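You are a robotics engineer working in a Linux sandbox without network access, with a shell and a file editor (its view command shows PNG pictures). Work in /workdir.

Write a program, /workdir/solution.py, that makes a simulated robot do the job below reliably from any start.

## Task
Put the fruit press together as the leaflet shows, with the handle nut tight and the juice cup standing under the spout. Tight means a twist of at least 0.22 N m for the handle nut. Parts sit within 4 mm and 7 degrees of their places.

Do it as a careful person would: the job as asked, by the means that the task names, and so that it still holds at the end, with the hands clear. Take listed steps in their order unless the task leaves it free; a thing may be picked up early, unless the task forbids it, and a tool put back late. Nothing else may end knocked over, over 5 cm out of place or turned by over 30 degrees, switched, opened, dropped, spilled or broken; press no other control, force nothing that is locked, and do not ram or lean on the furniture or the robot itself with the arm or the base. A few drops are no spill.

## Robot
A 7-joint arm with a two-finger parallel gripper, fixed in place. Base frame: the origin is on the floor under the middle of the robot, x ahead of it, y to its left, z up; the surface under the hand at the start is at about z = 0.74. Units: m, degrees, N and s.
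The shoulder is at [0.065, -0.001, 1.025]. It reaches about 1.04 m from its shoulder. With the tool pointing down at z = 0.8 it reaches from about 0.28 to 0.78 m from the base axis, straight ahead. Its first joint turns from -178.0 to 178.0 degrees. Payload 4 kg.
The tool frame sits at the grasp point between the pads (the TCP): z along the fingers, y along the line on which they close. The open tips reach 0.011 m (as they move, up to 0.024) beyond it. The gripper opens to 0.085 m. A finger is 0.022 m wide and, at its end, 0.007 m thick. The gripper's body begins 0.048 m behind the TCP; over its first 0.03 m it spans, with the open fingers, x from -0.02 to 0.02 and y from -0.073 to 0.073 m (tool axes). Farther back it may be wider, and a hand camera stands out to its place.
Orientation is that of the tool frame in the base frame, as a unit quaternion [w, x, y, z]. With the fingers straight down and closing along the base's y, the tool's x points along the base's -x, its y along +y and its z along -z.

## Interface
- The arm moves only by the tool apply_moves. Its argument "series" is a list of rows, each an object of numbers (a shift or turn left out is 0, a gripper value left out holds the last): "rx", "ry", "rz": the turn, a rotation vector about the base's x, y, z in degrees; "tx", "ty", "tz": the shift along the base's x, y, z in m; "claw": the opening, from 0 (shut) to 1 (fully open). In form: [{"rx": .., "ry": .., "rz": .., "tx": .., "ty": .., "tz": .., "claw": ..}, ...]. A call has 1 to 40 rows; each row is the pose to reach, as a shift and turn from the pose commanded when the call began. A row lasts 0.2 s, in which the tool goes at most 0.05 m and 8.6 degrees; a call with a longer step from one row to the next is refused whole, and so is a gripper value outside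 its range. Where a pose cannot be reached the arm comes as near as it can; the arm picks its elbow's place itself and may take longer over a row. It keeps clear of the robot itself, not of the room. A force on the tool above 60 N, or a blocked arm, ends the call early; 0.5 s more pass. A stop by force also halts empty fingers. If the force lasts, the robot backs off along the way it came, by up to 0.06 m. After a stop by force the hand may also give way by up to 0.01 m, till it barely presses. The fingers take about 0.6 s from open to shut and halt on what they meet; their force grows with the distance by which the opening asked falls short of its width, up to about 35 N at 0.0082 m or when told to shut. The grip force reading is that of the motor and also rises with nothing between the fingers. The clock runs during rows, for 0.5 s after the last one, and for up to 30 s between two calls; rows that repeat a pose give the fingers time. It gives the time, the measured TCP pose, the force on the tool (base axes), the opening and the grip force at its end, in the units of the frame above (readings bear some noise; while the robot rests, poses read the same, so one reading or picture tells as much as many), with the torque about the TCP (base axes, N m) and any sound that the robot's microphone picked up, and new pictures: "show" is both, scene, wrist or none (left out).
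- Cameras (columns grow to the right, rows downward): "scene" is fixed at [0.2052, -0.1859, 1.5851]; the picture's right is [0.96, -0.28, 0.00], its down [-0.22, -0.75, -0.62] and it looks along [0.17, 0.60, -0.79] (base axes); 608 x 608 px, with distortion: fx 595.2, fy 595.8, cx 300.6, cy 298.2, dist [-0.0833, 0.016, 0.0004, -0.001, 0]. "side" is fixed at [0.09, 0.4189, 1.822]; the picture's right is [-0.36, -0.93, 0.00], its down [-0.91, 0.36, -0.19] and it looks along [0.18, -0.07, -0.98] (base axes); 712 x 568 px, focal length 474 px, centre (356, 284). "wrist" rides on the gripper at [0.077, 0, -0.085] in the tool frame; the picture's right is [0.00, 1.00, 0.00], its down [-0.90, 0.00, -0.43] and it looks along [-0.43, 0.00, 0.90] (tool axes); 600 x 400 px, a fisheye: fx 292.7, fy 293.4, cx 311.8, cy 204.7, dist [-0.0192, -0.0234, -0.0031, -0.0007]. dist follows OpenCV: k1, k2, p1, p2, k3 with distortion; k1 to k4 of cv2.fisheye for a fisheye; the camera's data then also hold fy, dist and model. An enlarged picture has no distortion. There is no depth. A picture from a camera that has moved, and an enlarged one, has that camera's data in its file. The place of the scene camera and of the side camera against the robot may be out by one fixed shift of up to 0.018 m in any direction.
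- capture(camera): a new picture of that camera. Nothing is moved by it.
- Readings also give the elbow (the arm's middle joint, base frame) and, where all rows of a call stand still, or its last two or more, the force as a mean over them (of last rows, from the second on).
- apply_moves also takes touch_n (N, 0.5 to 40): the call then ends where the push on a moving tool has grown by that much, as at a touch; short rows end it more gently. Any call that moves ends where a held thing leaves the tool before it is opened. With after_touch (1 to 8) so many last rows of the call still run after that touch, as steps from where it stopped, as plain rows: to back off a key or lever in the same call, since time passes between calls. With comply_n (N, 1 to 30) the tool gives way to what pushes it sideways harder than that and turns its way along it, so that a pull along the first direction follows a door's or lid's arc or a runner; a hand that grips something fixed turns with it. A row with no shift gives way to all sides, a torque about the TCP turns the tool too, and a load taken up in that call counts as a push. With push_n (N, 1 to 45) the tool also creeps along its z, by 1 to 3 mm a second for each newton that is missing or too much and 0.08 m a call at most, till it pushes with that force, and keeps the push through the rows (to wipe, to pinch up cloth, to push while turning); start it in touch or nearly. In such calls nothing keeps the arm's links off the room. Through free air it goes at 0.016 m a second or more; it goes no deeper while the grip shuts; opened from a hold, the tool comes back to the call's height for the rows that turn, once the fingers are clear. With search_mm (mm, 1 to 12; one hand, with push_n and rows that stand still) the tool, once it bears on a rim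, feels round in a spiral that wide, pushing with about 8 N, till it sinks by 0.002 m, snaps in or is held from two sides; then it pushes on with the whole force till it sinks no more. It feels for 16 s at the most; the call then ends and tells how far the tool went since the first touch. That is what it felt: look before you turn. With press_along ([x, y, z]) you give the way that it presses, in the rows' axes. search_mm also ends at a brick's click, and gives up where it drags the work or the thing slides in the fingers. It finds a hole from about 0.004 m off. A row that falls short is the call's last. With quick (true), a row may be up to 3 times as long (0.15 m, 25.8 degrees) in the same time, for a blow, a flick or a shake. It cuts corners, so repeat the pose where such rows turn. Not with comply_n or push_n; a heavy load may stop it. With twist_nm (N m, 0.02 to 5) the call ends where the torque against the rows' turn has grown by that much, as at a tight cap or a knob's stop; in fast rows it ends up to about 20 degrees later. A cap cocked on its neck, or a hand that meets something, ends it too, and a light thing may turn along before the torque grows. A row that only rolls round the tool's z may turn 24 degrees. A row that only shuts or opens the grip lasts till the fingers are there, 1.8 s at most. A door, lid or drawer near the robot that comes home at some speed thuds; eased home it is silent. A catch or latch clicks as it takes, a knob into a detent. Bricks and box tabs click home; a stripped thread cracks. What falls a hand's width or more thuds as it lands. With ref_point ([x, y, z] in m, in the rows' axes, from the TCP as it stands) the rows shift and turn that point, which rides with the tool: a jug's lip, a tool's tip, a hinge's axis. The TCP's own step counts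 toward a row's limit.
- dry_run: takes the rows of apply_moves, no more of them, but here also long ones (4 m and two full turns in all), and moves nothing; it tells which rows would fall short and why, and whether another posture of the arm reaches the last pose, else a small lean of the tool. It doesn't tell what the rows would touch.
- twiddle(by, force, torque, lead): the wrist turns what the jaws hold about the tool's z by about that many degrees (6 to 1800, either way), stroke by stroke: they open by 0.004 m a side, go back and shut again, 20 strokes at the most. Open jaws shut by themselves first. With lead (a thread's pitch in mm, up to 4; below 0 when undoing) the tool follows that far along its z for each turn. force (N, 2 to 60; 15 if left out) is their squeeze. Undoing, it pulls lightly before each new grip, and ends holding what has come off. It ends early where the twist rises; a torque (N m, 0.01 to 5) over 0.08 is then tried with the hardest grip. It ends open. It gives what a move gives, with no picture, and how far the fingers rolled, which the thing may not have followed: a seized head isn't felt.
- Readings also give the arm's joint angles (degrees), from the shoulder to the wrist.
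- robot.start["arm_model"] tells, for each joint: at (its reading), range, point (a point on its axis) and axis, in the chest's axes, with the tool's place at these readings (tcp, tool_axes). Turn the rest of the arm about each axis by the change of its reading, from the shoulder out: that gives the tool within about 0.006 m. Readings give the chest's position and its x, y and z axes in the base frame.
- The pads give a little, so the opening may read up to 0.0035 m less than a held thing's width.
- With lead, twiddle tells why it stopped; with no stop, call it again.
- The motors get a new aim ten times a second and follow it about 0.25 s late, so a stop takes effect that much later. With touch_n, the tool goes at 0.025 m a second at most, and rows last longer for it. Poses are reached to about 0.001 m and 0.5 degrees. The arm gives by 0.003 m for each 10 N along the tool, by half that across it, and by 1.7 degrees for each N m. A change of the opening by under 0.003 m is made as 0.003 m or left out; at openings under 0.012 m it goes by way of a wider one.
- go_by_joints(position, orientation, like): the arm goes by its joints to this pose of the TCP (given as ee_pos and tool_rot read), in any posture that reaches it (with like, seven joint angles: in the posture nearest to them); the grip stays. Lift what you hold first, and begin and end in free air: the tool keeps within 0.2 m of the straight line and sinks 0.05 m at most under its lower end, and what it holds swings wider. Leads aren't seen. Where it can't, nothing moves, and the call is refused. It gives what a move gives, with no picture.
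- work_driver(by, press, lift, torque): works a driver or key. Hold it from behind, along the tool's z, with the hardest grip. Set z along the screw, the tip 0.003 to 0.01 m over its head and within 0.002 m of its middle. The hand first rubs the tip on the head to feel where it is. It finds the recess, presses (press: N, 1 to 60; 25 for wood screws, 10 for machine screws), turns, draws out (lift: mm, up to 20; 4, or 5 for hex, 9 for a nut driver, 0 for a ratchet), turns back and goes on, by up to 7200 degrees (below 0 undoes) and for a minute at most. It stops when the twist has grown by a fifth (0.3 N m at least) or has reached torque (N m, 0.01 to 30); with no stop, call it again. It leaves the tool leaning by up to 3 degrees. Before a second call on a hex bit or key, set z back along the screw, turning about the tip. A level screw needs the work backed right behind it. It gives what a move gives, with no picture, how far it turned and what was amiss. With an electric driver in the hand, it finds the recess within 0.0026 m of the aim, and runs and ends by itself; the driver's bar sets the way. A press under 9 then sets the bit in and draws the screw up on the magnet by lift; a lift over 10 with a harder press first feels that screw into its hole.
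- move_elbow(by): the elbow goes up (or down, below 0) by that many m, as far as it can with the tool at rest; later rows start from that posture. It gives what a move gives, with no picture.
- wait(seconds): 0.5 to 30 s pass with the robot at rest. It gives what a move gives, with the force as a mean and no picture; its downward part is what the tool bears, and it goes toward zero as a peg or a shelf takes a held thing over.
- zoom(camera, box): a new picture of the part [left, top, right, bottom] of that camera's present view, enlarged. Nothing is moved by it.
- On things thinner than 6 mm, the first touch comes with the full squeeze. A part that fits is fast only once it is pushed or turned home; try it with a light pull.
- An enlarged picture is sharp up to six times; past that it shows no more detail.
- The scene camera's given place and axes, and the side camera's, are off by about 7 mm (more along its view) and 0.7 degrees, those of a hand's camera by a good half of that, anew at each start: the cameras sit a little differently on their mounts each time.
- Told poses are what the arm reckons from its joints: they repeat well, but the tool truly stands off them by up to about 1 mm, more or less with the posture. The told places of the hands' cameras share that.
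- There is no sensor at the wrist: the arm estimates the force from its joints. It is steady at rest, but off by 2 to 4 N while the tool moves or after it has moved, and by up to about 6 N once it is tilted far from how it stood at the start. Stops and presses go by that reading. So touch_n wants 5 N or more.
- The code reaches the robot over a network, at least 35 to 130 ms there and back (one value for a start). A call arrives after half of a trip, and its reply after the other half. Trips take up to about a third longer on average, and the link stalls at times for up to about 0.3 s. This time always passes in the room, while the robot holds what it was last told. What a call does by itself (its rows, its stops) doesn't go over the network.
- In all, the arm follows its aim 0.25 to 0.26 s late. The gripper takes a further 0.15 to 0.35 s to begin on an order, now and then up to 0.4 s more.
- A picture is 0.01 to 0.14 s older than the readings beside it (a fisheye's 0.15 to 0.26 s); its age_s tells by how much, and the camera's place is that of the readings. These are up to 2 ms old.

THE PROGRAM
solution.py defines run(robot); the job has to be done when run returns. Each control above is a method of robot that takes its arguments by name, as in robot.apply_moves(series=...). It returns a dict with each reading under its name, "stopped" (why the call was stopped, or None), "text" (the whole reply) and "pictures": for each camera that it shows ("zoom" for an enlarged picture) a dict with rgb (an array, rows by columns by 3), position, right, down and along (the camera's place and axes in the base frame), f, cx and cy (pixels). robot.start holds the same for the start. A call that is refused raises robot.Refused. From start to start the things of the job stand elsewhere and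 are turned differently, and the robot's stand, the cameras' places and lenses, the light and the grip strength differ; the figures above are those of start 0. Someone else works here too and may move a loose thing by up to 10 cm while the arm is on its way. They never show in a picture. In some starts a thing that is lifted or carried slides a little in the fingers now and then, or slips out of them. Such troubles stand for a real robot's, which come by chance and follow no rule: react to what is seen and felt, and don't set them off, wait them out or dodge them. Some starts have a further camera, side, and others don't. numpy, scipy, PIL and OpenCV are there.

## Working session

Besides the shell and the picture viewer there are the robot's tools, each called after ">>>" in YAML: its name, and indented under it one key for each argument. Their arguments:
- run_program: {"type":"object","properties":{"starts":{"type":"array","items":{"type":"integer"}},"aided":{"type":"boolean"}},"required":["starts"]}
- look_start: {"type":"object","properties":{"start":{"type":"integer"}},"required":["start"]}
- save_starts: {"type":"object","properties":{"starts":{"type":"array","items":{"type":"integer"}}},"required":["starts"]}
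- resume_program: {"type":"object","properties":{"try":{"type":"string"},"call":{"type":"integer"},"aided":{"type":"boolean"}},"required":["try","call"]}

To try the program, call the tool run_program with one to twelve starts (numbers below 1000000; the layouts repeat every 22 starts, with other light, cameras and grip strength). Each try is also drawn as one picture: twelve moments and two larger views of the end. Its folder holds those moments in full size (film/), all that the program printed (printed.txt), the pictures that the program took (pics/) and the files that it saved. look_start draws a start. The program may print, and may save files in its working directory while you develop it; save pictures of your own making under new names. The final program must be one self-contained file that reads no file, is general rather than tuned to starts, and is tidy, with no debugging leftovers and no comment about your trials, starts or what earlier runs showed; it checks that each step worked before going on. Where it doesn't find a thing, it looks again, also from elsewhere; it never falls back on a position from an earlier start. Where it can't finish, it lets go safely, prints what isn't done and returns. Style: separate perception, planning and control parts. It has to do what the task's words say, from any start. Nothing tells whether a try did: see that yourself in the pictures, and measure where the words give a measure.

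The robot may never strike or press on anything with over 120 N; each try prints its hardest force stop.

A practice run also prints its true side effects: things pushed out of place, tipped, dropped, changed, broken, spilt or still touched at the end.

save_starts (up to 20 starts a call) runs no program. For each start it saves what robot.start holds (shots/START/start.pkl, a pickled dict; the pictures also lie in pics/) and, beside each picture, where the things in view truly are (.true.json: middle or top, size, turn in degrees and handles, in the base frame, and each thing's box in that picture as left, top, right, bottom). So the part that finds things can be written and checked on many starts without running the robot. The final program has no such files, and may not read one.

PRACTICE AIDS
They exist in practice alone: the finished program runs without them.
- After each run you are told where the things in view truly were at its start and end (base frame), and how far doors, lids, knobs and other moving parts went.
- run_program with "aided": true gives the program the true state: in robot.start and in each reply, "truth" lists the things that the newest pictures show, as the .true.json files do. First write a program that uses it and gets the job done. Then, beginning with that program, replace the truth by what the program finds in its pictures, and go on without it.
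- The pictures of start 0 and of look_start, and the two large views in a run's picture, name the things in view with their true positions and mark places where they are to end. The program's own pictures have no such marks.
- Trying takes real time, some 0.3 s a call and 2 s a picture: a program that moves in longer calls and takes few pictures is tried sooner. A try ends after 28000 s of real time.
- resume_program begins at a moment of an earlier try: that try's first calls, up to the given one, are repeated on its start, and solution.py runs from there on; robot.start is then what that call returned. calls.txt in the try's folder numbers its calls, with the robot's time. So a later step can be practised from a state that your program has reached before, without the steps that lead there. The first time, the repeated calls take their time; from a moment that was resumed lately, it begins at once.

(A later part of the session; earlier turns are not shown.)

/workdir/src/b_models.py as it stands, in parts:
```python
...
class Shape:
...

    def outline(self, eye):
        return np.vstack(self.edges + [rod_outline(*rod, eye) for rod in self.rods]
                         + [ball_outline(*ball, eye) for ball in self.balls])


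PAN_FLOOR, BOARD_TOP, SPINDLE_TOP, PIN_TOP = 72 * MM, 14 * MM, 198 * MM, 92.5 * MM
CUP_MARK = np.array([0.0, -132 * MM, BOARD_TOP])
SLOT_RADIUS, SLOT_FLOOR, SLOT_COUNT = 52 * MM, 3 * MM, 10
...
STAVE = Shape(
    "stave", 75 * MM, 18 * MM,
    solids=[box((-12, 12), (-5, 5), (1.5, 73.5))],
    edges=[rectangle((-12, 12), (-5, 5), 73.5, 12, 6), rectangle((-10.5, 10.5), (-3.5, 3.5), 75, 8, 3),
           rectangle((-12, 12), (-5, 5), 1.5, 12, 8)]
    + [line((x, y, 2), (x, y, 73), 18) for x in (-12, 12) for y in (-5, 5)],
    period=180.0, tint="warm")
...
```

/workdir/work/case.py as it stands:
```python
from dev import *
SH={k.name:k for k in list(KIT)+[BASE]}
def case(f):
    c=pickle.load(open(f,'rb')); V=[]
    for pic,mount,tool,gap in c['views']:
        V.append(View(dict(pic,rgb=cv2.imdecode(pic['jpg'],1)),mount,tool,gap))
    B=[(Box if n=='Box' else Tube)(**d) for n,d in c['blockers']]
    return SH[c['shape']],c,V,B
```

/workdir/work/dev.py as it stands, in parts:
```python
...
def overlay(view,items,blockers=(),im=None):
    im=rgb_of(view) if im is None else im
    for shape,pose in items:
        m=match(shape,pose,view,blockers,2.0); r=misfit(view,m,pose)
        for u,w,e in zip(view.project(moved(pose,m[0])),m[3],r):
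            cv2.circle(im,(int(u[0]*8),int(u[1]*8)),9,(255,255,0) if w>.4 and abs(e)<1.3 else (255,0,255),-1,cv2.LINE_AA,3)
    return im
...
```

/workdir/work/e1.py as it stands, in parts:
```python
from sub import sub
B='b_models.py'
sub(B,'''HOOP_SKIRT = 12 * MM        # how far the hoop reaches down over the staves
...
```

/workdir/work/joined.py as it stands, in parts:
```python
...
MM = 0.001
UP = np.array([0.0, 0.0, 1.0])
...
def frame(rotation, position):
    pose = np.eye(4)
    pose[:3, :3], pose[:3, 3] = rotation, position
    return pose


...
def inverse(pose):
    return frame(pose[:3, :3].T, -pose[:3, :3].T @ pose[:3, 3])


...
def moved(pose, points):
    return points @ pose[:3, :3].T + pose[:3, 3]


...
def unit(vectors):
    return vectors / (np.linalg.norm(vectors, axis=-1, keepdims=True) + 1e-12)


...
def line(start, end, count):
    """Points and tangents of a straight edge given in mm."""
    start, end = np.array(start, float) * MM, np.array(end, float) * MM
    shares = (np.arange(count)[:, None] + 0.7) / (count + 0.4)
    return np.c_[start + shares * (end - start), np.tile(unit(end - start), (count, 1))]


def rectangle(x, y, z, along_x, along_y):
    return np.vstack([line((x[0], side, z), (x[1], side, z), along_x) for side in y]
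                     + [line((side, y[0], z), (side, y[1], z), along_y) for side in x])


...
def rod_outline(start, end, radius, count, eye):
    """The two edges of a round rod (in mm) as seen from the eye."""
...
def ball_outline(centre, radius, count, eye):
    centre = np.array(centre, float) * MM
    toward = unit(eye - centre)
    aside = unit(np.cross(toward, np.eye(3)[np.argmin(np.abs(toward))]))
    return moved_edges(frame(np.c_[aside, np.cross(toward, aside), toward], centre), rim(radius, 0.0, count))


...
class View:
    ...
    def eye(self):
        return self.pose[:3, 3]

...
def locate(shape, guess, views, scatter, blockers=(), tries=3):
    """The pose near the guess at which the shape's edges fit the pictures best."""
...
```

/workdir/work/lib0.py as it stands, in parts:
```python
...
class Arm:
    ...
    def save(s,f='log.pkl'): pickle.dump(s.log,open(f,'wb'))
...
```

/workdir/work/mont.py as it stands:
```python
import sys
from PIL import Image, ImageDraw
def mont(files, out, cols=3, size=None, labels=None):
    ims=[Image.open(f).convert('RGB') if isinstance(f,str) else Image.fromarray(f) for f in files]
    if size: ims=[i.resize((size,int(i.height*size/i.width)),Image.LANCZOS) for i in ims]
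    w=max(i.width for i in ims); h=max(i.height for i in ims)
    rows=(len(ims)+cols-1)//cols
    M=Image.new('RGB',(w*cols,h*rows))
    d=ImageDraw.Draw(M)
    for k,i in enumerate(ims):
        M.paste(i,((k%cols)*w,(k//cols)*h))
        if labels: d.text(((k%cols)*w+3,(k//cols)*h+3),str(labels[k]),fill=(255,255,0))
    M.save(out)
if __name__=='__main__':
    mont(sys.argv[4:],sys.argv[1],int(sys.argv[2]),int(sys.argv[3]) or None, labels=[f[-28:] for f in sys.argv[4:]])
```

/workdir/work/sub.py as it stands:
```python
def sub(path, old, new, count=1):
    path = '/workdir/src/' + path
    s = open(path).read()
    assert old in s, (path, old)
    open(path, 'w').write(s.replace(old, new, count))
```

```bash
cd /workdir; cut -c1-150 runs/020_start35/track.txt | sed 's/, /,/g' | head -64
```

```text
arrive         e[0.2,0.3,0.3] r[-0.03,-0.12,0.25] foot[0.2,0.3,0.3] q[57.4,18.4,10.8,81.4,-4.8,60.3,4.2]
hover          e[0.3,0.2,0.0] r[-0.03,-0.12,0.25] foot[0.3,0.2,0.0] q[57.0,19.7,10.2,87.1,-5.1,53.4,4.6]
 wait1         e[0.3,0.2,0.0] r[-0.03,-0.12,0.25] foot[0.3,0.2,0.0] q[57.0,19.7,10.2,87.1,-5.1,53.4,4.6]
small          e[-0.2,0.6,0.0] r[-0.03,-0.12,0.25] foot[-0.2,0.6,0.0] q[57.0,19.7,10.2,87.1,-5.1,53.4,4.6]
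 wait1         e[-0.2,0.6,0.0] r[-0.03,-0.12,0.25] foot[-0.2,0.6,0.0] q[57.0,19.7,10.2,87.1,-5.1,53.4,4.6]
same           e[-0.2,0.6,0.0] r[-0.03,-0.12,0.25] foot[-0.2,0.6,0.0] q[57.0,19.7,10.2,87.1,-5.1,53.4,4.6]
same           e[-0.2,0.6,0.0] r[-0.03,-0.12,0.25] foot[-0.2,0.6,0.0] q[57.0,19.7,10.2,87.1,-5.1,53.4,4.6]
down7          e[0.3,-0.3,0.3] r[-0.03,-0.12,0.25] foot[0.3,-0.3,0.3] q[56.8,19.9,10.0,88.1,-5.2,52.2,4.8]
 wait1         e[0.2,-0.3,0.4] r[-0.03,-0.12,0.25] foot[0.2,-0.3,0.4] q[56.8,19.9,10.1,88.1,-5.2,52.2,4.8]
down4          e[0.3,-0.1,0.5] r[-0.03,-0.12,0.25] foot[0.3,-0.1,0.5] q[56.8,20.1,10.0,88.5,-5.3,51.5,4.8]
down4          e[0.2,-0.2,0.1] r[-0.03,-0.12,0.25] foot[0.2,-0.2,0.1] q[56.7,20.3,9.9,89.1,-5.3,50.8,4.9]
x+1            e[0.3,-0.4,0.2] r[0.12,-0.18,0.26] foot[0.4,-0.2,0.3] q[56.6,20.4,9.9,89.0,-5.4,50.8,5.0]
x+2            e[0.4,0.4,0.2] r[-0.03,-0.12,0.25] foot[0.4,0.4,0.2] q[56.5,20.6,9.9,88.7,-5.4,51.0,5.1]
x+1            e[-0.3,0.1,0.2] r[-0.03,-0.12,0.25] foot[-0.3,0.1,0.2] q[56.7,20.4,9.9,89.0,-5.3,50.8,4.9]
x0             e[-0.5,-0.7,0.2] r[-0.03,-0.12,0.25] foot[-0.5,-0.7,0.2] q[56.8,20.2,9.9,89.3,-5.3,50.7,4.8]
up             e[-0.4,-0.2,0.7] r[0.12,-0.18,0.26] foot[-0.3,-0.0,0.8] q[56.7,18.3,9.8,81.5,-4.4,60.3,3.8]
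hover          e[-0.0,-0.0,0.7] r[-0.09,-0.11,-0.17] foot[0.1,-0.2,0.7] q[56.6,19.7,9.4,87.0,-4.4,53.5,3.5]
 wait1         e[-0.0,-0.0,0.7] r[-0.09,-0.11,-0.17] foot[0.1,-0.2,0.7] q[56.6,19.7,9.4,87.0,-4.4,53.5,3.5]
small          e[0.5,0.4,0.4] r[-0.09,-0.11,-0.17] foot[0.6,0.2,0.4] q[56.5,19.8,9.3,86.9,-4.5,53.6,3.6]
 wait1         e[0.5,0.4,0.3] r[-0.09,-0.11,-0.17] foot[0.6,0.2,0.3] q[56.5,19.8,9.3,86.9,-4.5,53.6,3.6]
same           e[0.4,0.4,0.3] r[-0.09,-0.11,-0.17] foot[0.5,0.2,0.3] q[56.5,19.8,9.3,86.9,-4.5,53.6,3.6]
same           e[0.4,0.4,0.3] r[-0.09,-0.11,-0.17] foot[0.5,0.2,0.3] q[56.5,19.8,9.3,86.9,-4.5,53.6,3.6]
down7          e[-0.1,-0.0,0.3] r[-0.09,-0.11,-0.17] foot[0.0,-0.2,0.3] q[56.4,20.0,9.2,87.9,-4.5,52.4,3.7]
 wait1         e[-0.1,-0.0,0.3] r[-0.09,-0.11,-0.17] foot[0.0,-0.2,0.3] q[56.4,20.0,9.2,87.9,-4.5,52.3,3.7]
down4          e[0.2,0.2,0.5] r[-0.09,-0.11,-0.17] foot[0.3,0.0,0.5] q[56.3,20.2,9.2,88.3,-4.6,51.7,3.7]
down4          e[0.1,-0.0,-0.3] r[-0.09,-0.11,-0.17] foot[0.2,-0.2,-0.3] q[56.3,20.4,9.1,89.0,-4.6,50.9,3.8]
x+1            e[0.1,-0.3,-0.1] r[-0.09,-0.11,-0.17] foot[0.2,-0.5,-0.1] q[56.2,20.5,9.1,88.9,-4.7,50.9,3.9]
x+2            e[0.2,-0.5,-0.2] r[-0.09,-0.11,-0.17] foot[0.3,-0.7,-0.2] q[56.0,20.5,9.1,88.8,-4.7,50.9,4.1]
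x+1            e[0.1,-0.1,-0.5] r[-0.09,-0.11,-0.17] foot[0.2,-0.3,-0.5] q[56.2,20.5,9.1,88.9,-4.7,50.9,3.9]
x0             e[0.1,0.1,-0.5] r[-0.09,-0.11,-0.17] foot[0.2,-0.1,-0.5] q[56.3,20.4,9.1,89.0,-4.6,50.9,3.7]
up             e[0.3,-0.0,0.3] r[-0.09,-0.11,-0.17] foot[0.4,-0.2,0.3] q[57.9,18.5,11.4,81.3,-4.8,60.5,3.7]
arrive         e[0.1,-0.2,0.0] r[0.19,-0.25,-0.17] foot[0.4,0.0,-0.0] q[43.6,30.1,-10.0,63.8,-14.6,82.1,79.3]
hover          e[-0.2,-0.2,0.4] r[0.03,-0.05,-0.12] foot[-0.1,-0.2,0.4] q[43.1,31.0,-10.5,69.6,-14.6,75.9,81.1]
 wait1         e[-0.2,-0.2,0.5] r[0.03,-0.05,-0.12] foot[-0.1,-0.2,0.5] q[43.1,31.0,-10.5,69.6,-14.6,75.9,81.1]
small          e[0.5,-0.1,0.8] r[0.03,-0.05,-0.12] foot[0.6,-0.1,0.8] q[43.0,31.0,-10.5,69.5,-14.6,75.9,81.1]
 wait1         e[0.4,-0.0,0.7] r[0.03,-0.05,-0.12] foot[0.5,0.0,0.7] q[43.0,31.1,-10.5,69.5,-14.6,75.9,81.1]
same           e[0.4,-0.0,0.7] r[0.03,-0.05,-0.12] foot[0.5,0.0,0.7] q[43.0,31.1,-10.5,69.5,-14.6,75.9,81.1]
same           e[0.4,-0.0,0.7] r[0.03,-0.05,-0.12] foot[0.5,0.0,0.7] q[43.0,31.1,-10.5,69.5,-14.6,75.9,81.1]
down7          e[0.1,0.1,0.1] r[0.03,-0.05,-0.12] foot[0.2,0.1,0.1] q[42.9,31.3,-10.6,70.6,-14.6,74.7,81.5]
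 wait1         e[0.2,0.1,0.2] r[0.03,-0.05,-0.12] foot[0.3,0.1,0.2] q[42.9,31.2,-10.6,70.6,-14.6,74.7,81.5]
down4          e[0.1,-0.3,-0.1] r[0.02,-0.04,-0.22] foot[0.2,-0.2,-0.1] q[42.8,31.4,-10.6,71.2,-14.6,74.1,81.7]
down4          e[0.2,0.1,0.2] r[0.02,-0.04,-0.22] foot[0.3,0.2,0.2] q[42.8,31.5,-10.7,71.6,-14.6,73.5,81.8]
x+1            e[0.4,-0.4,0.6] r[0.02,-0.04,-0.22] foot[0.5,-0.3,0.6] q[42.7,31.6,-10.7,71.5,-14.6,73.6,81.9]
x+2            e[0.2,-0.4,0.6] r[0.02,-0.04,-0.22] foot[0.3,-0.3,0.6] q[42.6,31.6,-10.6,71.4,-14.6,73.7,82.0]
x+1            e[-0.1,0.1,-0.0] r[0.03,-0.05,-0.12] foot[-0.0,0.1,-0.0] q[42.7,31.6,-10.7,71.6,-14.6,73.5,81.9]
x0             e[-0.1,0.3,0.2] r[0.03,-0.05,-0.12] foot[-0.0,0.3,0.2] q[42.8,31.5,-10.7,71.7,-14.6,73.4,81.8]
up             e[-0.2,-0.4,0.6] r[0.14,-0.1,-0.14] foot[-0.1,-0.2,0.6] q[43.0,30.2,-11.0,63.6,-14.0,82.3,78.8]
hover          e[-0.3,-0.1,0.5] r[0.03,-0.05,-0.12] foot[-0.2,-0.1,0.5] q[42.5,31.1,-11.5,69.6,-14.0,75.7,80.7]
 wait1         e[-0.3,-0.1,0.5] r[0.03,-0.05,-0.12] foot[-0.2,-0.1,0.5] q[42.5,31.1,-11.5,69.6,-14.0,75.7,80.7]
small          e[0.2,-0.0,0.7] r[0.03,-0.05,-0.12] foot[0.3,0.0,0.7] q[42.4,31.1,-11.5,69.5,-14.0,75.8,80.8]
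 wait1         e[0.2,-0.0,0.6] r[0.03,-0.05,-0.12] foot[0.3,0.0,0.6] q[42.4,31.1,-11.5,69.5,-14.0,75.8,80.8]
same           e[0.2,-0.0,0.6] r[0.03,-0.05,-0.12] foot[0.3,0.0,0.6] q[42.4,31.1,-11.5,69.5,-14.0,75.8,80.8]
same           e[0.2,-0.0,0.6] r[0.03,-0.05,-0.12] foot[0.3,0.0,0.6] q[42.4,31.1,-11.5,69.5,-14.0,75.8,80.8]
down7          e[0.1,0.3,-0.1] r[0.03,-0.05,-0.12] foot[0.2,0.3,-0.1] q[42.3,31.4,-11.6,70.5,-14.0,74.7,81.1]
 wait1         e[0.1,0.3,-0.1] r[0.03,-0.05,-0.12] foot[0.2,0.3,-0.1] q[42.3,31.4,-11.6,70.5,-14.0,74.6,81.1]
down4          e[0.1,0.2,0.1] r[0.03,-0.05,-0.12] foot[0.2,0.2,0.1] q[42.3,31.5,-11.6,71.0,-14.0,74.0,81.2]
down4          e[0.3,0.3,0.2] r[0.03,-0.05,-0.12] foot[0.4,0.3,0.2] q[42.3,31.6,-11.7,71.5,-14.0,73.5,81.4]
x+1            e[0.5,-0.0,0.6] r[0.03,-0.05,-0.12] foot[0.6,0.0,0.6] q[42.2,31.7,-11.6,71.4,-14.0,73.5,81.5]
x+2            e[0.1,-0.2,0.5] r[0.03,-0.05,-0.12] foot[0.2,-0.2,0.5] q[42.1,31.7,-11.6,71.3,-14.0,73.6,81.6]
x+1            e[-0.3,0.2,-0.0] r[0.03,-0.05,-0.12] foot[-0.2,0.2,-0.0] q[42.2,31.7,-11.7,71.5,-14.0,73.4,81.5]
x0             e[-0.2,0.4,0.2] r[0.03,-0.05,-0.12] foot[-0.1,0.4,0.2] q[42.3,31.6,-11.7,71.6,-14.0,73.4,81.4]
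up             e[0.1,0.3,-0.2] r[0.14,-0.1,-0.14] foot[0.2,0.5,-0.2] q[43.5,30.3,-10.2,63.6,-14.5,82.3,79.1]
arrive         e[-0.0,-0.2,-0.3] r[-0.08,-0.03,-0.09] foot[-0.0,-0.3,-0.3] q[69.5,47.1,37.1,39.3,0.3,94.5,-78.5]
hover          e[-0.5,-0.1,0.4] r[-0.08,-0.03,-0.09] foot[-0.5,-0.2,0.4] q[71.3,47.1,36.9,47.2,0.6,87.3,-80.4]
```

```bash
cd /workdir/runs; ls 019_start25/film 019_start25/pics | head -30; for s in 24 25 33 35; do grep -n -B4 -A3 "slipped out" 019_start$s/log.txt | cut -c1-420; echo; done
```

```text
019_start25/film:
00_0s.png
01_26s.png
02_47s.png
03_75s.png
04_100s.png
05_132s.png
06_165s.png
07_211s.png
08_271s.png
09_339s.png
10_401s.png
11_489s.png

019_start25/pics:
000_scene.json
000_scene.png
000_side.json
000_side.png
000_wrist.json
000_wrist.png
001_zoom.json
001_zoom.png
005_zoom.json
005_zoom.png
008_zoom.json
008_zoom.png
011_zoom.json
011_zoom.png
014_zoom.json
6-[86|c29]   v002 refit ring [236.7 785.3 748.4] y136.4 t0.3 s0.82/0.82 n314 d[-0.3, 0.1, -0.3] r[-0.1, -0.2, 0.0]
7-[86|c29]   plan L27 k(27, 2, -52.9, 300) d0 c2.0 tw 0.0 q [64, 63, -22, 56, 27, 38, -11]
8-[91|c31]   gripped gap 19.6 force 34.8 F[1.7, -0.6, 1.7]
9-[91|c32]   ! apply_moves {} contact_force: [1.2, -0.7, -1.6] | finger_gap: 0.0 | joint angles: [66.5, 57.1, -25.0, 33.2, 22.0, 65.2, -3.7] | heard: thud | stopped in row 12: the held thing left the tool; the commanded pose is now the measured one
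10:[94|c32]   X move the socket ring slipped out of the hand
11-[94|c32]   > search
12-[115|c44]   v003 refit ring [237.0 789.1 748.7] y129.4 t0.3 s0.85/0.85 n384 d[0.1, -0.0, 1.1] r[-0.1, -0.0, -0.0]
13-[119|c46]   v004 refit ring [236.4 789.6 748.4] y129.5 t0.2 s0.84/0.84 n313 d[-0.6, 0.5, -0.3] r[-0.1, -0.2, 0.0]
--
133-[419|c200]   v060 refit stave [582.2 89.7 749.0] y134.6 t0.0 s0.93/0.93 n133 d[0.2, -0.2, -0.8] r[-0.0, -0.0, 0.3]
134-[419|c200]   plan L20 k(20, 60, 0.0, 180) d0 c1.4 tw 0.0 q [48, 40, 42, 99, -13, 40, -53]
135-[424|c202]   gripped gap 9.9 force 34.8 F[-0.1, -1.0, 0.6]
136-[427|c204]   ! apply_moves {} contact_force: [2.0, -0.2, -2.0] | finger_gap: 0.0 | joint angles: [40.2, 21.6, 17.0, 83.2, -13.1, 57.3, 20.3] | heard: thud | stopped in row 16: the held thing left the tool; the commanded pose is now the measured one
137:[431|c204]   X move the stave slipped out of the hand
138-[436|c206]   v061 refit stave [667.0 96.9 750.0] y134.6 t0.2 s0.93/0.93 n136 d[-0.7, 0.8, 2.9] r[0.5, 0.6, 0.4]
139-[439|c208]   v062 refit stave [667.0 96.3 748.9] y134.5 t0.1 s0.92/0.92 n112 d[-0.0, -0.5, -1.1] r[0.0, -0.1, -0.1]
140-[439|c208]   plan L27 k(27, 54, 0.0, 180) d0 c1.4 tw 0.0 q [47, 48, 42, 86, -10, 42, -58]

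96-[317|c144]   v044 refit stave [513.2 173.6 749.2] y134.6 t0.4 s0.92/0.92 n133 d[0.4, -0.6, -0.9] r[0.3, -0.2, 0.2]
97-[317|c144]   plan L20 k(20, 60, 0.0, 180) d0 c1.6 tw 0.0 q [48, 34, 19, 102, 14, 42, -88]
98-[322|c146]   gripped gap 10.1 force 31.8 F[0.1, -1.9, -0.4]
99-[325|c148]   ! apply_moves {} contact_force: [0.0, -0.8, -0.1] | finger_gap: 0.0 | joint angles: [63.5, 22.3, 1.8, 81.6, 17.4, 66.2, -62.1] | heard: thud | stopped in row 11: the held thing left the tool; the commanded pose is now the measured one
100:[328|c148]   X move the stave slipped out of the hand
101-[331|c150]   v045 refit stave [597.8 180.8 750.0] y134.7 t0.2 s0.94/0.94 n135 d[0.1, 0.2, 2.7] r[1.2, 0.8, 0.6]
102-[334|c152]   v046 refit stave [597.7 180.6 749.4] y134.7 t0.3 s0.94/0.94 n133 d[-0.2, -0.3, -0.6] r[0.2, -0.1, -0.1]
103-[334|c152]   plan L20 k(20, 60, 0.0, 180) d0 c1.5 tw 0.0 q [40, 41, 17, 87, 11, 48, -81]

247-[672|c338]   v114 refit block [595.6 128.8 748.9] y0.0 t0.1 s0.84/0.84 n164 d[-0.5, -0.1, 0.6] r[-0.1, -0.1, -0.0]
248-[672|c338]   plan L10 k(10, 2.5, 0.0, 0.0) d0 c0.6 tw 0.0 q [1, 44, -15, 94, 9, 35, 28]
249-[677|c340]   gripped gap 46.7 force 24.8 F[-0.4, -0.1, 1.2]
250-[680|c342]   ! apply_moves {} contact_force: [-0.7, 0.3, 2.4] | finger_gap: 0.0297 | joint angles: [19.0, 24.5, -19.2, 87.9, 7.2, 59.2, 6.0] | heard: thud | stopped in row 8: the held thing left the tool; the commanded pose is now the measured one
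251:[682|c342]   X move the spacer block slipped out of the hand
252-[682|c342]   > search
253-[687|c346]   v115 refit block [511.2 258.0 747.7] y-0.1 t5.8 s0.78/0.78 n154 d[-0.9, -0.2, 1.7] r[-1.2, 3.8, -0.1]
254-[690|c348]   v116 refit block [509.4 258.8 748.7] y0.1 t0.5 s0.84/0.84 n164 d[-0.2, 0.6, 1.1] r[0.8, 5.7, 0.1]

100-[282|c133]   v042 refit stave [447.5 335.6 749.5] y132.4 t0.1 s0.89/0.89 n110 d[-0.3, 0.2, -0.7] r[0.1, -0.0, -0.0]
101-[282|c133]   plan L20 k(20, 60, 0.0, 0) d0 c1.8 tw 0.0 q [-3, 57, -61, 84, 31, 62, 75]
102-[287|c135]   gripped gap 9.9 force 28.4 F[0.5, 0.8, 0.1]
103-[287|c136]   ! apply_moves {} contact_force: [0.5, 0.9, 1.0] | finger_gap: 0.0 | joint angles: [-2.2, 55.1, -62.6, 82.9, 30.0, 65.6, 74.4] | stopped in row 7: the held thing left the tool; the commanded pose is now the measured one
104:[288|c136]   X move the stave slipped out of the hand
105-[291|c138]   ! go_by_joints {} contact_force: [0.0, 1.3, 0.5] | finger_gap: 0.0 | joint angles: [26.9, 32.9, -2.8, 74.1, -18.1, 78.3, 107.8]
106-[298|c141]   v043 refit stave [399.6 292.3 750.2] y132.2 t0.7 s0.83/0.83 n120 d[1.2, -0.8, 3.2] r[-0.3, -1.1, -0.1]
107-[300|c143]   v044 refit stave [399.7 291.4 749.3] y132.4 t0.1 s0.90/0.90 n109 d[-0.2, -0.6, -0.8] r[0.1, -0.0, 0.2]
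```

```bash
cd /workdir/runs; python3 -c "
from PIL import Image
a=Image.open('019_start25/film.png'); print(a.size); b=Image.open('019_start25/film/11_489s.png'); print(b.size)
c=Image.open('019_start24/film.png')
W,H=a.size
M=Image.new('RGB',(W,2*(H*45//100)))
M.paste(a.crop((0,H-H*45//100,W,H)),(0,0)); M.paste(c.crop((0,H-H*45//100,W,H)),(0,H*45//100)); M.save('/tmp/m.png'); print(M.size)"
```

```text
(1280, 1000)
(640, 400)
(1280, 900)
```

View /tmp/m.png

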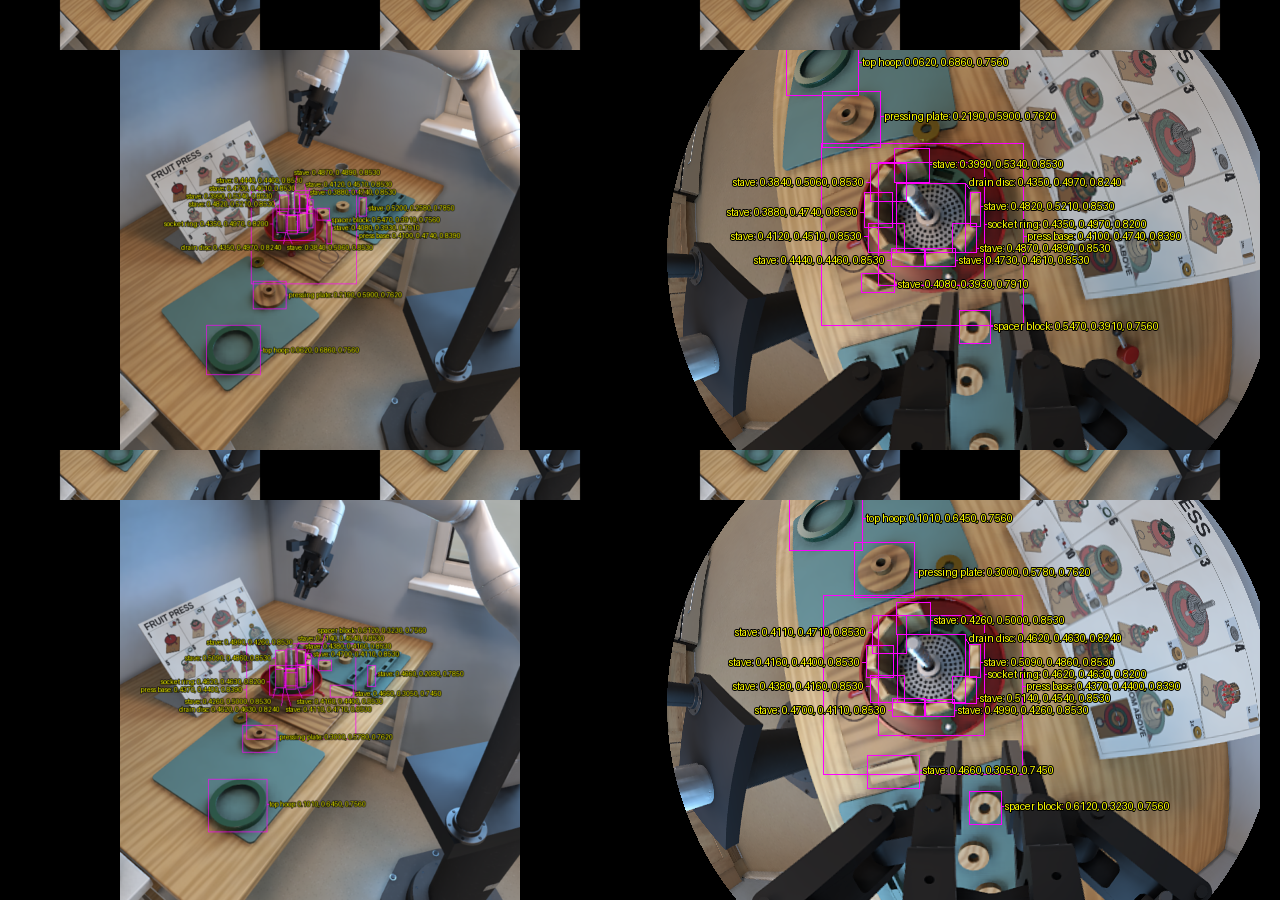

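```bash
cd /workdir/runs; grep -l "find_moved_press" */log.txt; for s in 34 35; do grep -n -B4 -A12 "didn't close on the washer" 019_start$s/log.txt | cut -c1-250; echo; done
```

```text
008_start3/log.txt
009_start3/log.txt
009_start7/log.txt
320-[826|c410] STEP 17 washer
321-[830|c412]   v143 refit washer [329.1 732.9 743.4] y-0.0 t3.8 s0.76/0.76 n156 d[0.4, -0.4, 1.5] r[0.9, 0.2, 0.0]
322-[834|c414]   v144 refit washer [328.8 733.2 741.3] y0.1 t0.8 s0.78/0.78 n144 d[-0.1, 0.6, -2.1] r[-3.0, 1.9, 0.1]
323-[834|c414]   plan L10 k(10, 1.3, 0.0, 0.0) d0 c1.7 tw 0.0 q [62, 72, -29, 35, 30, 63, -4]
324:[840|c417]   X grip the fingers didn't close on the washer
325-[846|c420]   v145 refit washer [339.5 735.3 738.9] y0.2 t6.0 s0.07/0.07 n149 d[10.4, 2.9, -2.4] r[-5.7, -2.0, -0.0]
326-[846|c420]   X approach the washer isn't where it was seen
327-[849|c423]   v146 refit washer [371.8 783.1 743.0] y0.0 t0.2 s0.75/0.75 n148 d[-0.1, 0.0, 0.7] r[-9.2, 10.1, 0.0]
328-[853|c425]   v147 refit washer [372.5 784.0 741.7] y0.0 t1.4 s0.72/0.72 n130 d[0.5, 0.7, -1.3] r[1.3, -0.7, -0.0]
329-[853|c425]   plan L35 k(35, 1.3, 0.0, 0.0) d0 c3.8 tw 0.0 q [76, 73, -8, 36, 42, 52, -68]
330-[858|c427]   gripped gap 40.4 force 32.4 F[-0.3, 0.1, -0.5]
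331-[865|c430]   v148 refit_held washer [368.3 419.8 956.0] y13.6 t1.8 s0.86/0.86 n111 d[-2.3, 0.2, 2.3] r[1.4, -0.8, 1.0]
332-[865|c431]   v149 refit_press base [409.1 458.5 740.9] y-46.3 t0.0 s0.86/0.86 n90 d[0.0, -0.0, 0.5] r[-0.0, -0.0, -0.0]
333-[868|c433]   v150 refit_held washer [409.4 458.7 948.0] y30.8 t0.7 s0.85/0.85 n114 d[0.1, 0.0, -0.2] r[0.1, 0.5, 0.1]
334-[868|c434]   v151 refit_press base [408.9 458.3 740.7] y-46.2 t0.1 s0.82/0.82 n150 d[-0.1, -0.2, 0.3] r[-0.0, 0.0, 0.1]
335-[868|c434]     seen e[0.4, 0.1, 35.4] r[0.6, -0.3, -0.3]
336-[868|c434]   place L35 k(35, 1.3, 0.0, 0.0) d0 c0.0 q [22, 25, -38, 107, 35, 20, -21]

437-[975|c526]   v187 refit washer [291.5 744.7 748.1] y-0.1 t5.1 s0.70/0.70 n156 d[1.5, -1.7, 5.0] r[2.9, -2.3, -0.2]
438-[978|c528]   v188 refit washer [292.0 744.1 749.3] y-0.4 t4.4 s0.72/0.72 n144 d[0.0, -0.3, 1.3] r[-2.4, -3.9, -0.3]
439-[978|c528]   plan L10 k(10, 1.3, 0.0, 0.0) d0 c1.7 tw 0.0 q [66, 70, -20, 38, 19, 60, -4]
440-[981|c530]   ! apply_moves {} contact_force: [0.3, -0.4, 2.0] | mean force: [-0.11, 0.02, 5.84] | finger_gap: 0.0 | joint angles: [69.7, 72.2, -16.8, 33.1, 20.7, 62.4, -5.7] | stopped in row 2: the held thing left the tool; the commanded pose is 
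441:[984|c531]   X grip the fingers didn't close on the washer
442-[991|c534]   v189 refit washer [297.1 741.2 738.1] y-0.3 t2.5 s0.16/0.16 n149 d[5.2, -2.6, -11.3] r[-2.2, 1.0, -0.1]
443-[991|c534]   X approach the washer isn't where it was seen
444-[994|c537]   v190 refit washer [310.5 745.0 748.2] y-0.7 t13.4 s0.73/0.73 n157 d[-0.5, -0.5, 3.7] r[0.0, -2.3, -0.2]
445-[997|c539]   v191 refit washer [309.8 744.2 749.2] y-0.5 t7.7 s0.74/0.74 n143 d[-0.2, -0.2, 1.1] r[-4.8, 4.6, -0.6]
446-[997|c539]   plan L10 k(10, 1.3, 0.0, 0.0) d0 c1.6 tw 0.0 q [77, 68, -5, 42, 26, 56, -45]
447:[1004|c542]   X grip the fingers didn't close on the washer
448-[1010|c545]   v192 refit washer [321.8 737.0 750.3] y-0.4 t0.4 s0.72/0.72 n149 d[13.1, -7.1, 1.1] r[-0.6, 8.1, -0.0]
449-[1013|c547]   v193 refit washer [322.5 737.5 748.7] y-0.4 t1.5 s0.76/0.76 n143 d[0.5, 0.4, -1.5] r[0.1, -1.5, -0.0]
450-[1013|c547]   plan L20 k(20, 1.3, 0.0, 0.0) d0 c2.2 tw 0.0 q [59, 67, -24, 46, 19, 51, 15]
451-[1018|c549]   gripped gap 40.3 force 29.1 F[1.0, 0.3, 1.3]
452-[1024|c552]   v194 refit_held washer [263.1 496.3 970.2] y-55.8 t2.1 s0.76/0.76 n122 d[-2.1, 0.5, 1.5] r[1.3, -1.6, 0.5]
453-[1024|c553]   v195 refit_press base [298.5 520.4 740.6] y-37.7 t0.1 s0.84/0.84 n163 d[-0.0, -0.5, 0.2] r[0.0, 0.1, 0.0]
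454-[1027|c555]   v196 refit_held washer [298.5 520.3 947.9] y-55.7 t0.4 s0.75/0.75 n122 d[-0.1, -0.0, 0.1] r[0.1, -0.1, 0.0]
455-[1027|c556]   v197 refit_press base [298.4 520.6 740.7] y-37.6 t0.1 s0.82/0.82 n119 d[0.0, 0.2, 0.4] r[0.0, 0.1, 0.1]
456-[1027|c556]     seen e[-0.0, -0.4, 35.2] r[0.0, 0.3, -0.1]
457-[1027|c556]   place L20 k(20, 1.3, 0.0, 0.0) d0 c2.2 q [69, 28, -6, 87, 23, 51, -52]
458-[1029|c557]     pre  e[1.2, -1.0, 34.4] r[-0.3, -0.3, -0.1]
459-[1033|c558]     post e[0.7, -0.6, -0.5] r[0.0, 0.1, 0.3] False
```

```bash
cd /workdir/runs; grep -B3 -A3 "find_moved_press" 008_start3/log.txt 009_start3/log.txt 009_start7/log.txt | cut -c1-200 | head -40; python3 ../work/mont.py /tmp/m.png 4 400 019_start34/fits/v143.jpg 019_start34/fits/v144.jpg 019_start34/fits/v147.jpg 019_start34/fits/v148.jpg 019_start35/fits/v187.jpg 019_start35/fits/v188.jpg 019_start35/fits/v191.jpg 019_start35/fits/v194.jpg
```

```text
008_start3/log.txt-[282|c116]   v028 refit_press ring [435.5 496.2 813.7] y136.4 t0.0 s0.23/0.19 n185 d[2.6, 1.8, 1.3] r[0.0, -0.0, 1.1]
008_start3/log.txt-[287|c119]   v029 refit_held stave [336.5 467.2 957.6] y-135.0 t0.2 s0.78/0.78 n60 d[-0.0, -0.0, 0.1] r[-0.0, -0.0, 0.0]
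008_start3/log.txt-[287|c119]   v029 refit_press ring [433.3 495.4 813.0] y136.7 t0.1 s0.23/0.23 n332 d[0.2, 1.0, 0.9] r[0.0, -0.0, 1.2]
008_start3/log.txt:[287|c119]   > find_moved_press
008_start3/log.txt-[289|c121]   ! apply_moves {} contact_force: [-1.5, -0.1, -1.5] | mean force: [-1.55, 0.2, -0.94] | moment: [0.08, -0.17, -0.12] | finger_gap: 0.0849 | gripper_force: 0.1 | joint an
008_start3/log.txt-[294|c124]   v030 refit_held stave [349.3 463.3 956.6] y-135.7 t6.2 s0.30/0.30 n133 d[-0.5, 0.5, 0.9] r[-2.4, -5.7, -0.2]
008_start3/log.txt-[294|c124]   v030 refit_held stave [348.9 464.8 950.8] y-142.6 t5.0 s0.43/0.43 n133 d[-3.3, 3.6, 5.8] r[-2.5, -4.9, 7.6]
--
009_start3/log.txt-[330|c166]   ! apply_moves {} contact_force: [-0.9, 0.1, -0.7] | moment: [0.07, -0.17, 0.01] | finger_gap: 0.0099 | gripper_force: 30.6 | joint angles: [47.2, 51.4, 17.0, 29.2, 1.4,
009_start3/log.txt-[331|c167]   v060 refit_held stave [501.0 323.9 973.2] y70.9 t3.5 s0.88/0.88 n89 d[-0.0, -0.0, 0.0] r[0.0, 0.0, 0.0]
009_start3/log.txt-[331|c168]   v061 refit_press ring [431.8 504.3 811.9] y131.1 t0.1 s0.35/0.35 n83 d[-0.1, 7.1, -0.3] r[-0.0, -0.0, 0.6]
009_start3/log.txt:[331|c168]   > find_moved_press
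009_start3/log.txt-[341|c172]   v062 refit_held stave [460.0 402.8 974.3] y-26.7 t0.3 s0.88/0.88 n89 d[0.1, 0.0, -0.2] r[-0.0, -0.0, -0.0]
009_start3/log.txt-[341|c173]   v063 refit_press ring [430.3 512.6 810.0] y117.7 t0.5 s0.12/0.12 n290 d[-3.4, 16.6, -0.4] r[-0.0, -0.1, 0.4]
009_start3/log.txt:[341|c173]   > find_moved_press
009_start3/log.txt-[346|c175]   X line_up the stave couldn't be lined up
009_start3/log.txt-[355|c177]   v064 refit_held stave [485.2 280.7 970.1] y-27.0 t0.6 s0.87/0.87 n89 d[-0.1, 0.0, 0.1] r[0.0, 0.0, 0.0]
009_start3/log.txt-[355|c178]   v065 refit_press ring [456.6 631.7 805.6] y84.5 t4.7 s0.15/0.15 n91 d[22.2, 131.3, 1.4] r[-0.0, -0.0, -0.0]
009_start3/log.txt:[355|c178]   > find_moved_press
009_start3/log.txt-[360|c181]   ! apply_moves {} contact_force: [-0.6, 0.1, -0.9] | moment: [0.0, 0.05, -0.02] | finger_gap: 0.0099 | gripper_force: 30.5 | joint angles: [56.3, 47.0, 5.8, 26.1, -2.6, 
009_start3/log.txt-[363|c182]   ! apply_moves {} contact_force: [-0.5, 0.0, -0.7] | moment: [-0.01, -0.13, 0.2] | finger_gap: 0.0099 | gripper_force: 30.4 | joint angles: [56.4, 48.0, 1.5, 24.6, 0.5, 
009_start3/log.txt-[364|c182] END 5
--
009_start7/log.txt-[317|c153]   v053 refit_press ring [397.7 553.1 813.1] y-41.7 t0.1 s0.25/0.28 n206 d[-0.3, 3.5, 0.9] r[0.0, 0.1, -1.4]
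009_start7/log.txt-[322|c156]   v054 refit_held stave [437.2 477.9 960.5] y-97.2 t0.2 s0.84/0.84 n66 d[-0.0, -0.0, 0.1] r[-0.0, 0.0, -0.0]
009_start7/log.txt-[322|c157]   v055 refit_press ring [395.5 549.1 812.1] y-37.2 t0.1 s0.19/0.19 n318 d[-2.6, -0.4, -0.2] r[0.0, -0.0, -2.2]
009_start7/log.txt:[322|c157]   > find_moved_press
009_start7/log.txt-[330|c162]   v056 refit_held stave [434.6 498.6 959.9] y-98.4 t0.3 s0.82/0.82 n66 d[0.0, -0.0, -0.0] r[-0.1, -0.0, 0.0]
009_start7/log.txt-[330|c163]   v057 refit_press ring [397.5 549.1 812.5] y-12.3 t0.2 s0.18/0.18 n181 d[-0.9, -0.3, 0.3] r[-0.0, -0.0, 1.0]
009_start7/log.txt:[330|c163]   > find_moved_press
009_start7/log.txt-[339|c168]   v058 refit_held stave [429.8 538.3 960.4] y-98.2 t0.2 s0.83/0.83 n66 d[-0.0, -0.0, -0.0] r[-0.0, -0.0, -0.0]
009_start7/log.txt-[339|c169]   v059 refit_press ring [400.0 549.8 812.3] y32.9 t0.4 s0.03/0.03 n5 d[0.5, 0.3, -0.0] r[-0.0, 0.0, 0.0]
009_start7/log.txt-[339|c169]   X line_up the stave couldn't be lined up
```

View /tmp/m.png

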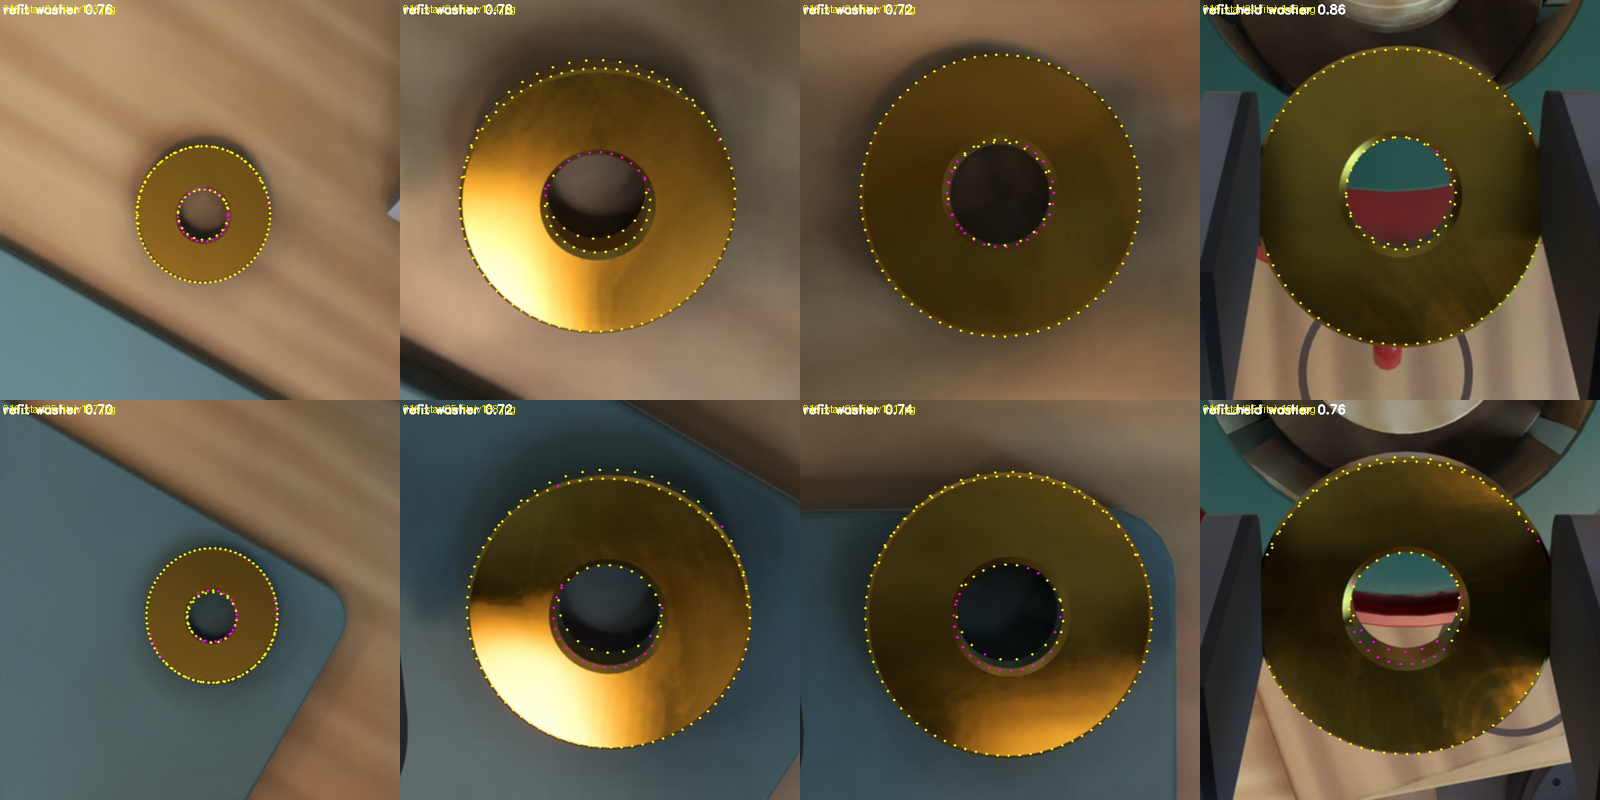

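```bash
cd /workdir; cp -r src src_bak2; cd work; python3 - <<'E'
from sub import sub
sub('b_models.py','''    def outline(self, eye):
        return np.vstack(self.edges + [rod_outline(*rod, eye) for rod in self.rods]
                         + [ball_outline(*ball, eye) for ball in self.balls])
''','''    def outline(self, eye):
        """Edge points for a view from the eye. Edges that run toward it look short and keep fewer."""
        edges = np.vstack(self.edges + [rod_outline(*rod, eye) for rod in self.rods]
                          + [ball_outline(*ball, eye) for ball in self.balls])
        slant = np.linalg.norm(np.cross(edges[:, 3:], unit(eye - edges[:, :3])), axis=1)
        return edges[np.diff(np.floor(np.cumsum(np.minimum(1.5 * slant, 1.0))), prepend=0.0) > 0]
''')
sub('b_models.py','''    edges=[rectangle((-12, 12), (-5, 5), 73.5, 12, 6), rectangle((-10.5, 10.5), (-3.5, 3.5), 75, 8, 3),
           rectangle((-12, 12), (-5, 5), 1.5, 12, 8)]
    + [line((x, y, 2), (x, y, 73), 18) for x in (-12, 12) for y in (-5, 5)],''','''    edges=[rectangle((-12, 12), (-5, 5), z, 12, 8) for z in (73.5, 1.5)]
    + [rectangle((-10.5, 10.5), (-3.5, 3.5), z, 6, 3) for z in (75, 0)]
    + [line((x, y, 2), (x, y, 73), 28) for x in (-12, 12) for y in (-5, 5)],''')
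E
cat > t11.py <<'E'
from case import *
import re,os,glob
ims=[];labs=[]
def squared(hold):
    axis=np.round(hold[:3,1]); R=cv2.Rodrigues(np.cross(hold[:3,1],axis))[0]
    p=hold[:3,3]-axis*(axis@(hold[:3,3]-UP*.0375))
    return frame(R@hold[:3,:3],p)
for s in (23,29,31,33,34,35):
    fs=sorted(glob.glob(f'../runs/019_start{s}/cases/*refit_held_stave.pkl')); out=[]
    for k,f in enumerate(fs[:24:2]):
        sh,c,V,B=case(f); v=V[0]
        g=v.tool@inverse(squared(inverse(c['guess'])@v.tool))
        fit=locate(STAVE,g,[v],np.r_[1.2*MM,1*MM,1.2*MM,np.radians([1,2.5,1])])
        T=inverse(v.tool)@fit.pose; T0=inverse(v.tool)@c['fit']
        out.append(f"{moved(T,UP*.0735)[1]*1e3:+.1f}/{T[1,3]*1e3:+.1f} dx{(inverse(T0)@T)[0,3]*1e3:+.1f}")
        if k in (1,4): 
            im=overlay(v,[(STAVE,fit.pose)]); h=im.shape[0]; ims.append(im[:h*2//3,h//4:h*3//4]); labs.append(f'{s} {out[-1]} s{fit.support:.2f}')
    print(s,' | '.join(out))
mont(ims,'/tmp/m.png',6,300,labs)
E
python3 t11.py
```

```text
23 -0.1/+0.4 dx-0.0 | +0.9/-0.3 dx+0.2 | +0.8/+0.3 dx-0.0 | +0.9/+0.1 dx+0.0 | +1.1/+0.0 dx-0.0 | +0.9/-0.1 dx+0.0 | +0.7/+1.9 dx+0.0 | +0.9/-0.1 dx+0.0 | +0.8/+0.6 dx+0.0 | +0.8/+0.9 dx+0.0 | +0.9/-0.0 dx+0.0 | +0.8/+0.1 dx+0.0
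29 -0.4/-2.0 dx-0.0 | -1.3/-0.1 dx+0.0 | -0.4/-1.2 dx-7.1 | -0.3/+0.4 dx-0.0 | -0.3/-0.4 dx-0.0 | -1.2/-1.4 dx-6.4 | -0.4/-1.5 dx+0.0 | -1.2/-1.4 dx+0.0 | -1.7/+0.4 dx+0.0 | -1.2/-0.1 dx+0.0 | -1.2/-1.3 dx+0.0 | -0.4/-1.0 dx-7.7
31 -1.1/-0.0 dx+0.0 | -0.9/+0.4 dx+0.0 | -0.9/+0.7 dx+0.0 | -0.5/-0.8 dx+0.0 | -0.9/+0.5 dx+0.0 | -0.9/+0.4 dx-0.0 | -0.9/+0.3 dx+0.0 | -0.9/+0.7 dx+0.0 | +0.2/+0.3 dx+0.0 | -1.3/+0.4 dx-0.0
33 -0.8/+0.1 dx-0.0 | -0.8/+0.2 dx+0.0 | -0.8/+0.4 dx-0.0 | -0.5/-0.7 dx+0.0 | -0.9/+0.2 dx+0.0 | -0.7/-0.8 dx+0.0 | -0.8/+0.4 dx-0.0 | -0.7/-0.6 dx+0.0 | -0.8/+0.5 dx+0.0 | -1.0/-0.1 dx-0.0
34 +1.0/+3.2 dx-0.0 | -0.1/+0.1 dx+0.0 | -0.1/+0.2 dx+0.0 | -0.3/-0.6 dx+0.1 | -0.2/+0.7 dx+0.0 | -0.2/+0.9 dx+0.0 | -0.1/+0.2 dx+0.0 | -0.1/+0.2 dx+0.0 | -0.1/+0.1 dx+0.0 | -0.1/-0.2 dx+0.0 | -0.1/+0.0 dx+0.0 | -0.1/-0.3 dx+0.0
35 +1.1/+0.0 dx+0.0 | +0.6/+0.8 dx-0.0 | -0.4/-0.1 dx+0.0 | +0.4/+0.5 dx+0.0 | +0.6/+0.2 dx-0.0 | +0.5/+1.2 dx+0.0 | +0.6/+0.1 dx-0.0 | +0.6/+0.8 dx+0.0 | +0.6/+0.3 dx+0.0 | +1.1/-1.5 dx-0.0 | +0.5/+1.5 dx-0.0 | +0.6/+0.2 dx+0.0
```

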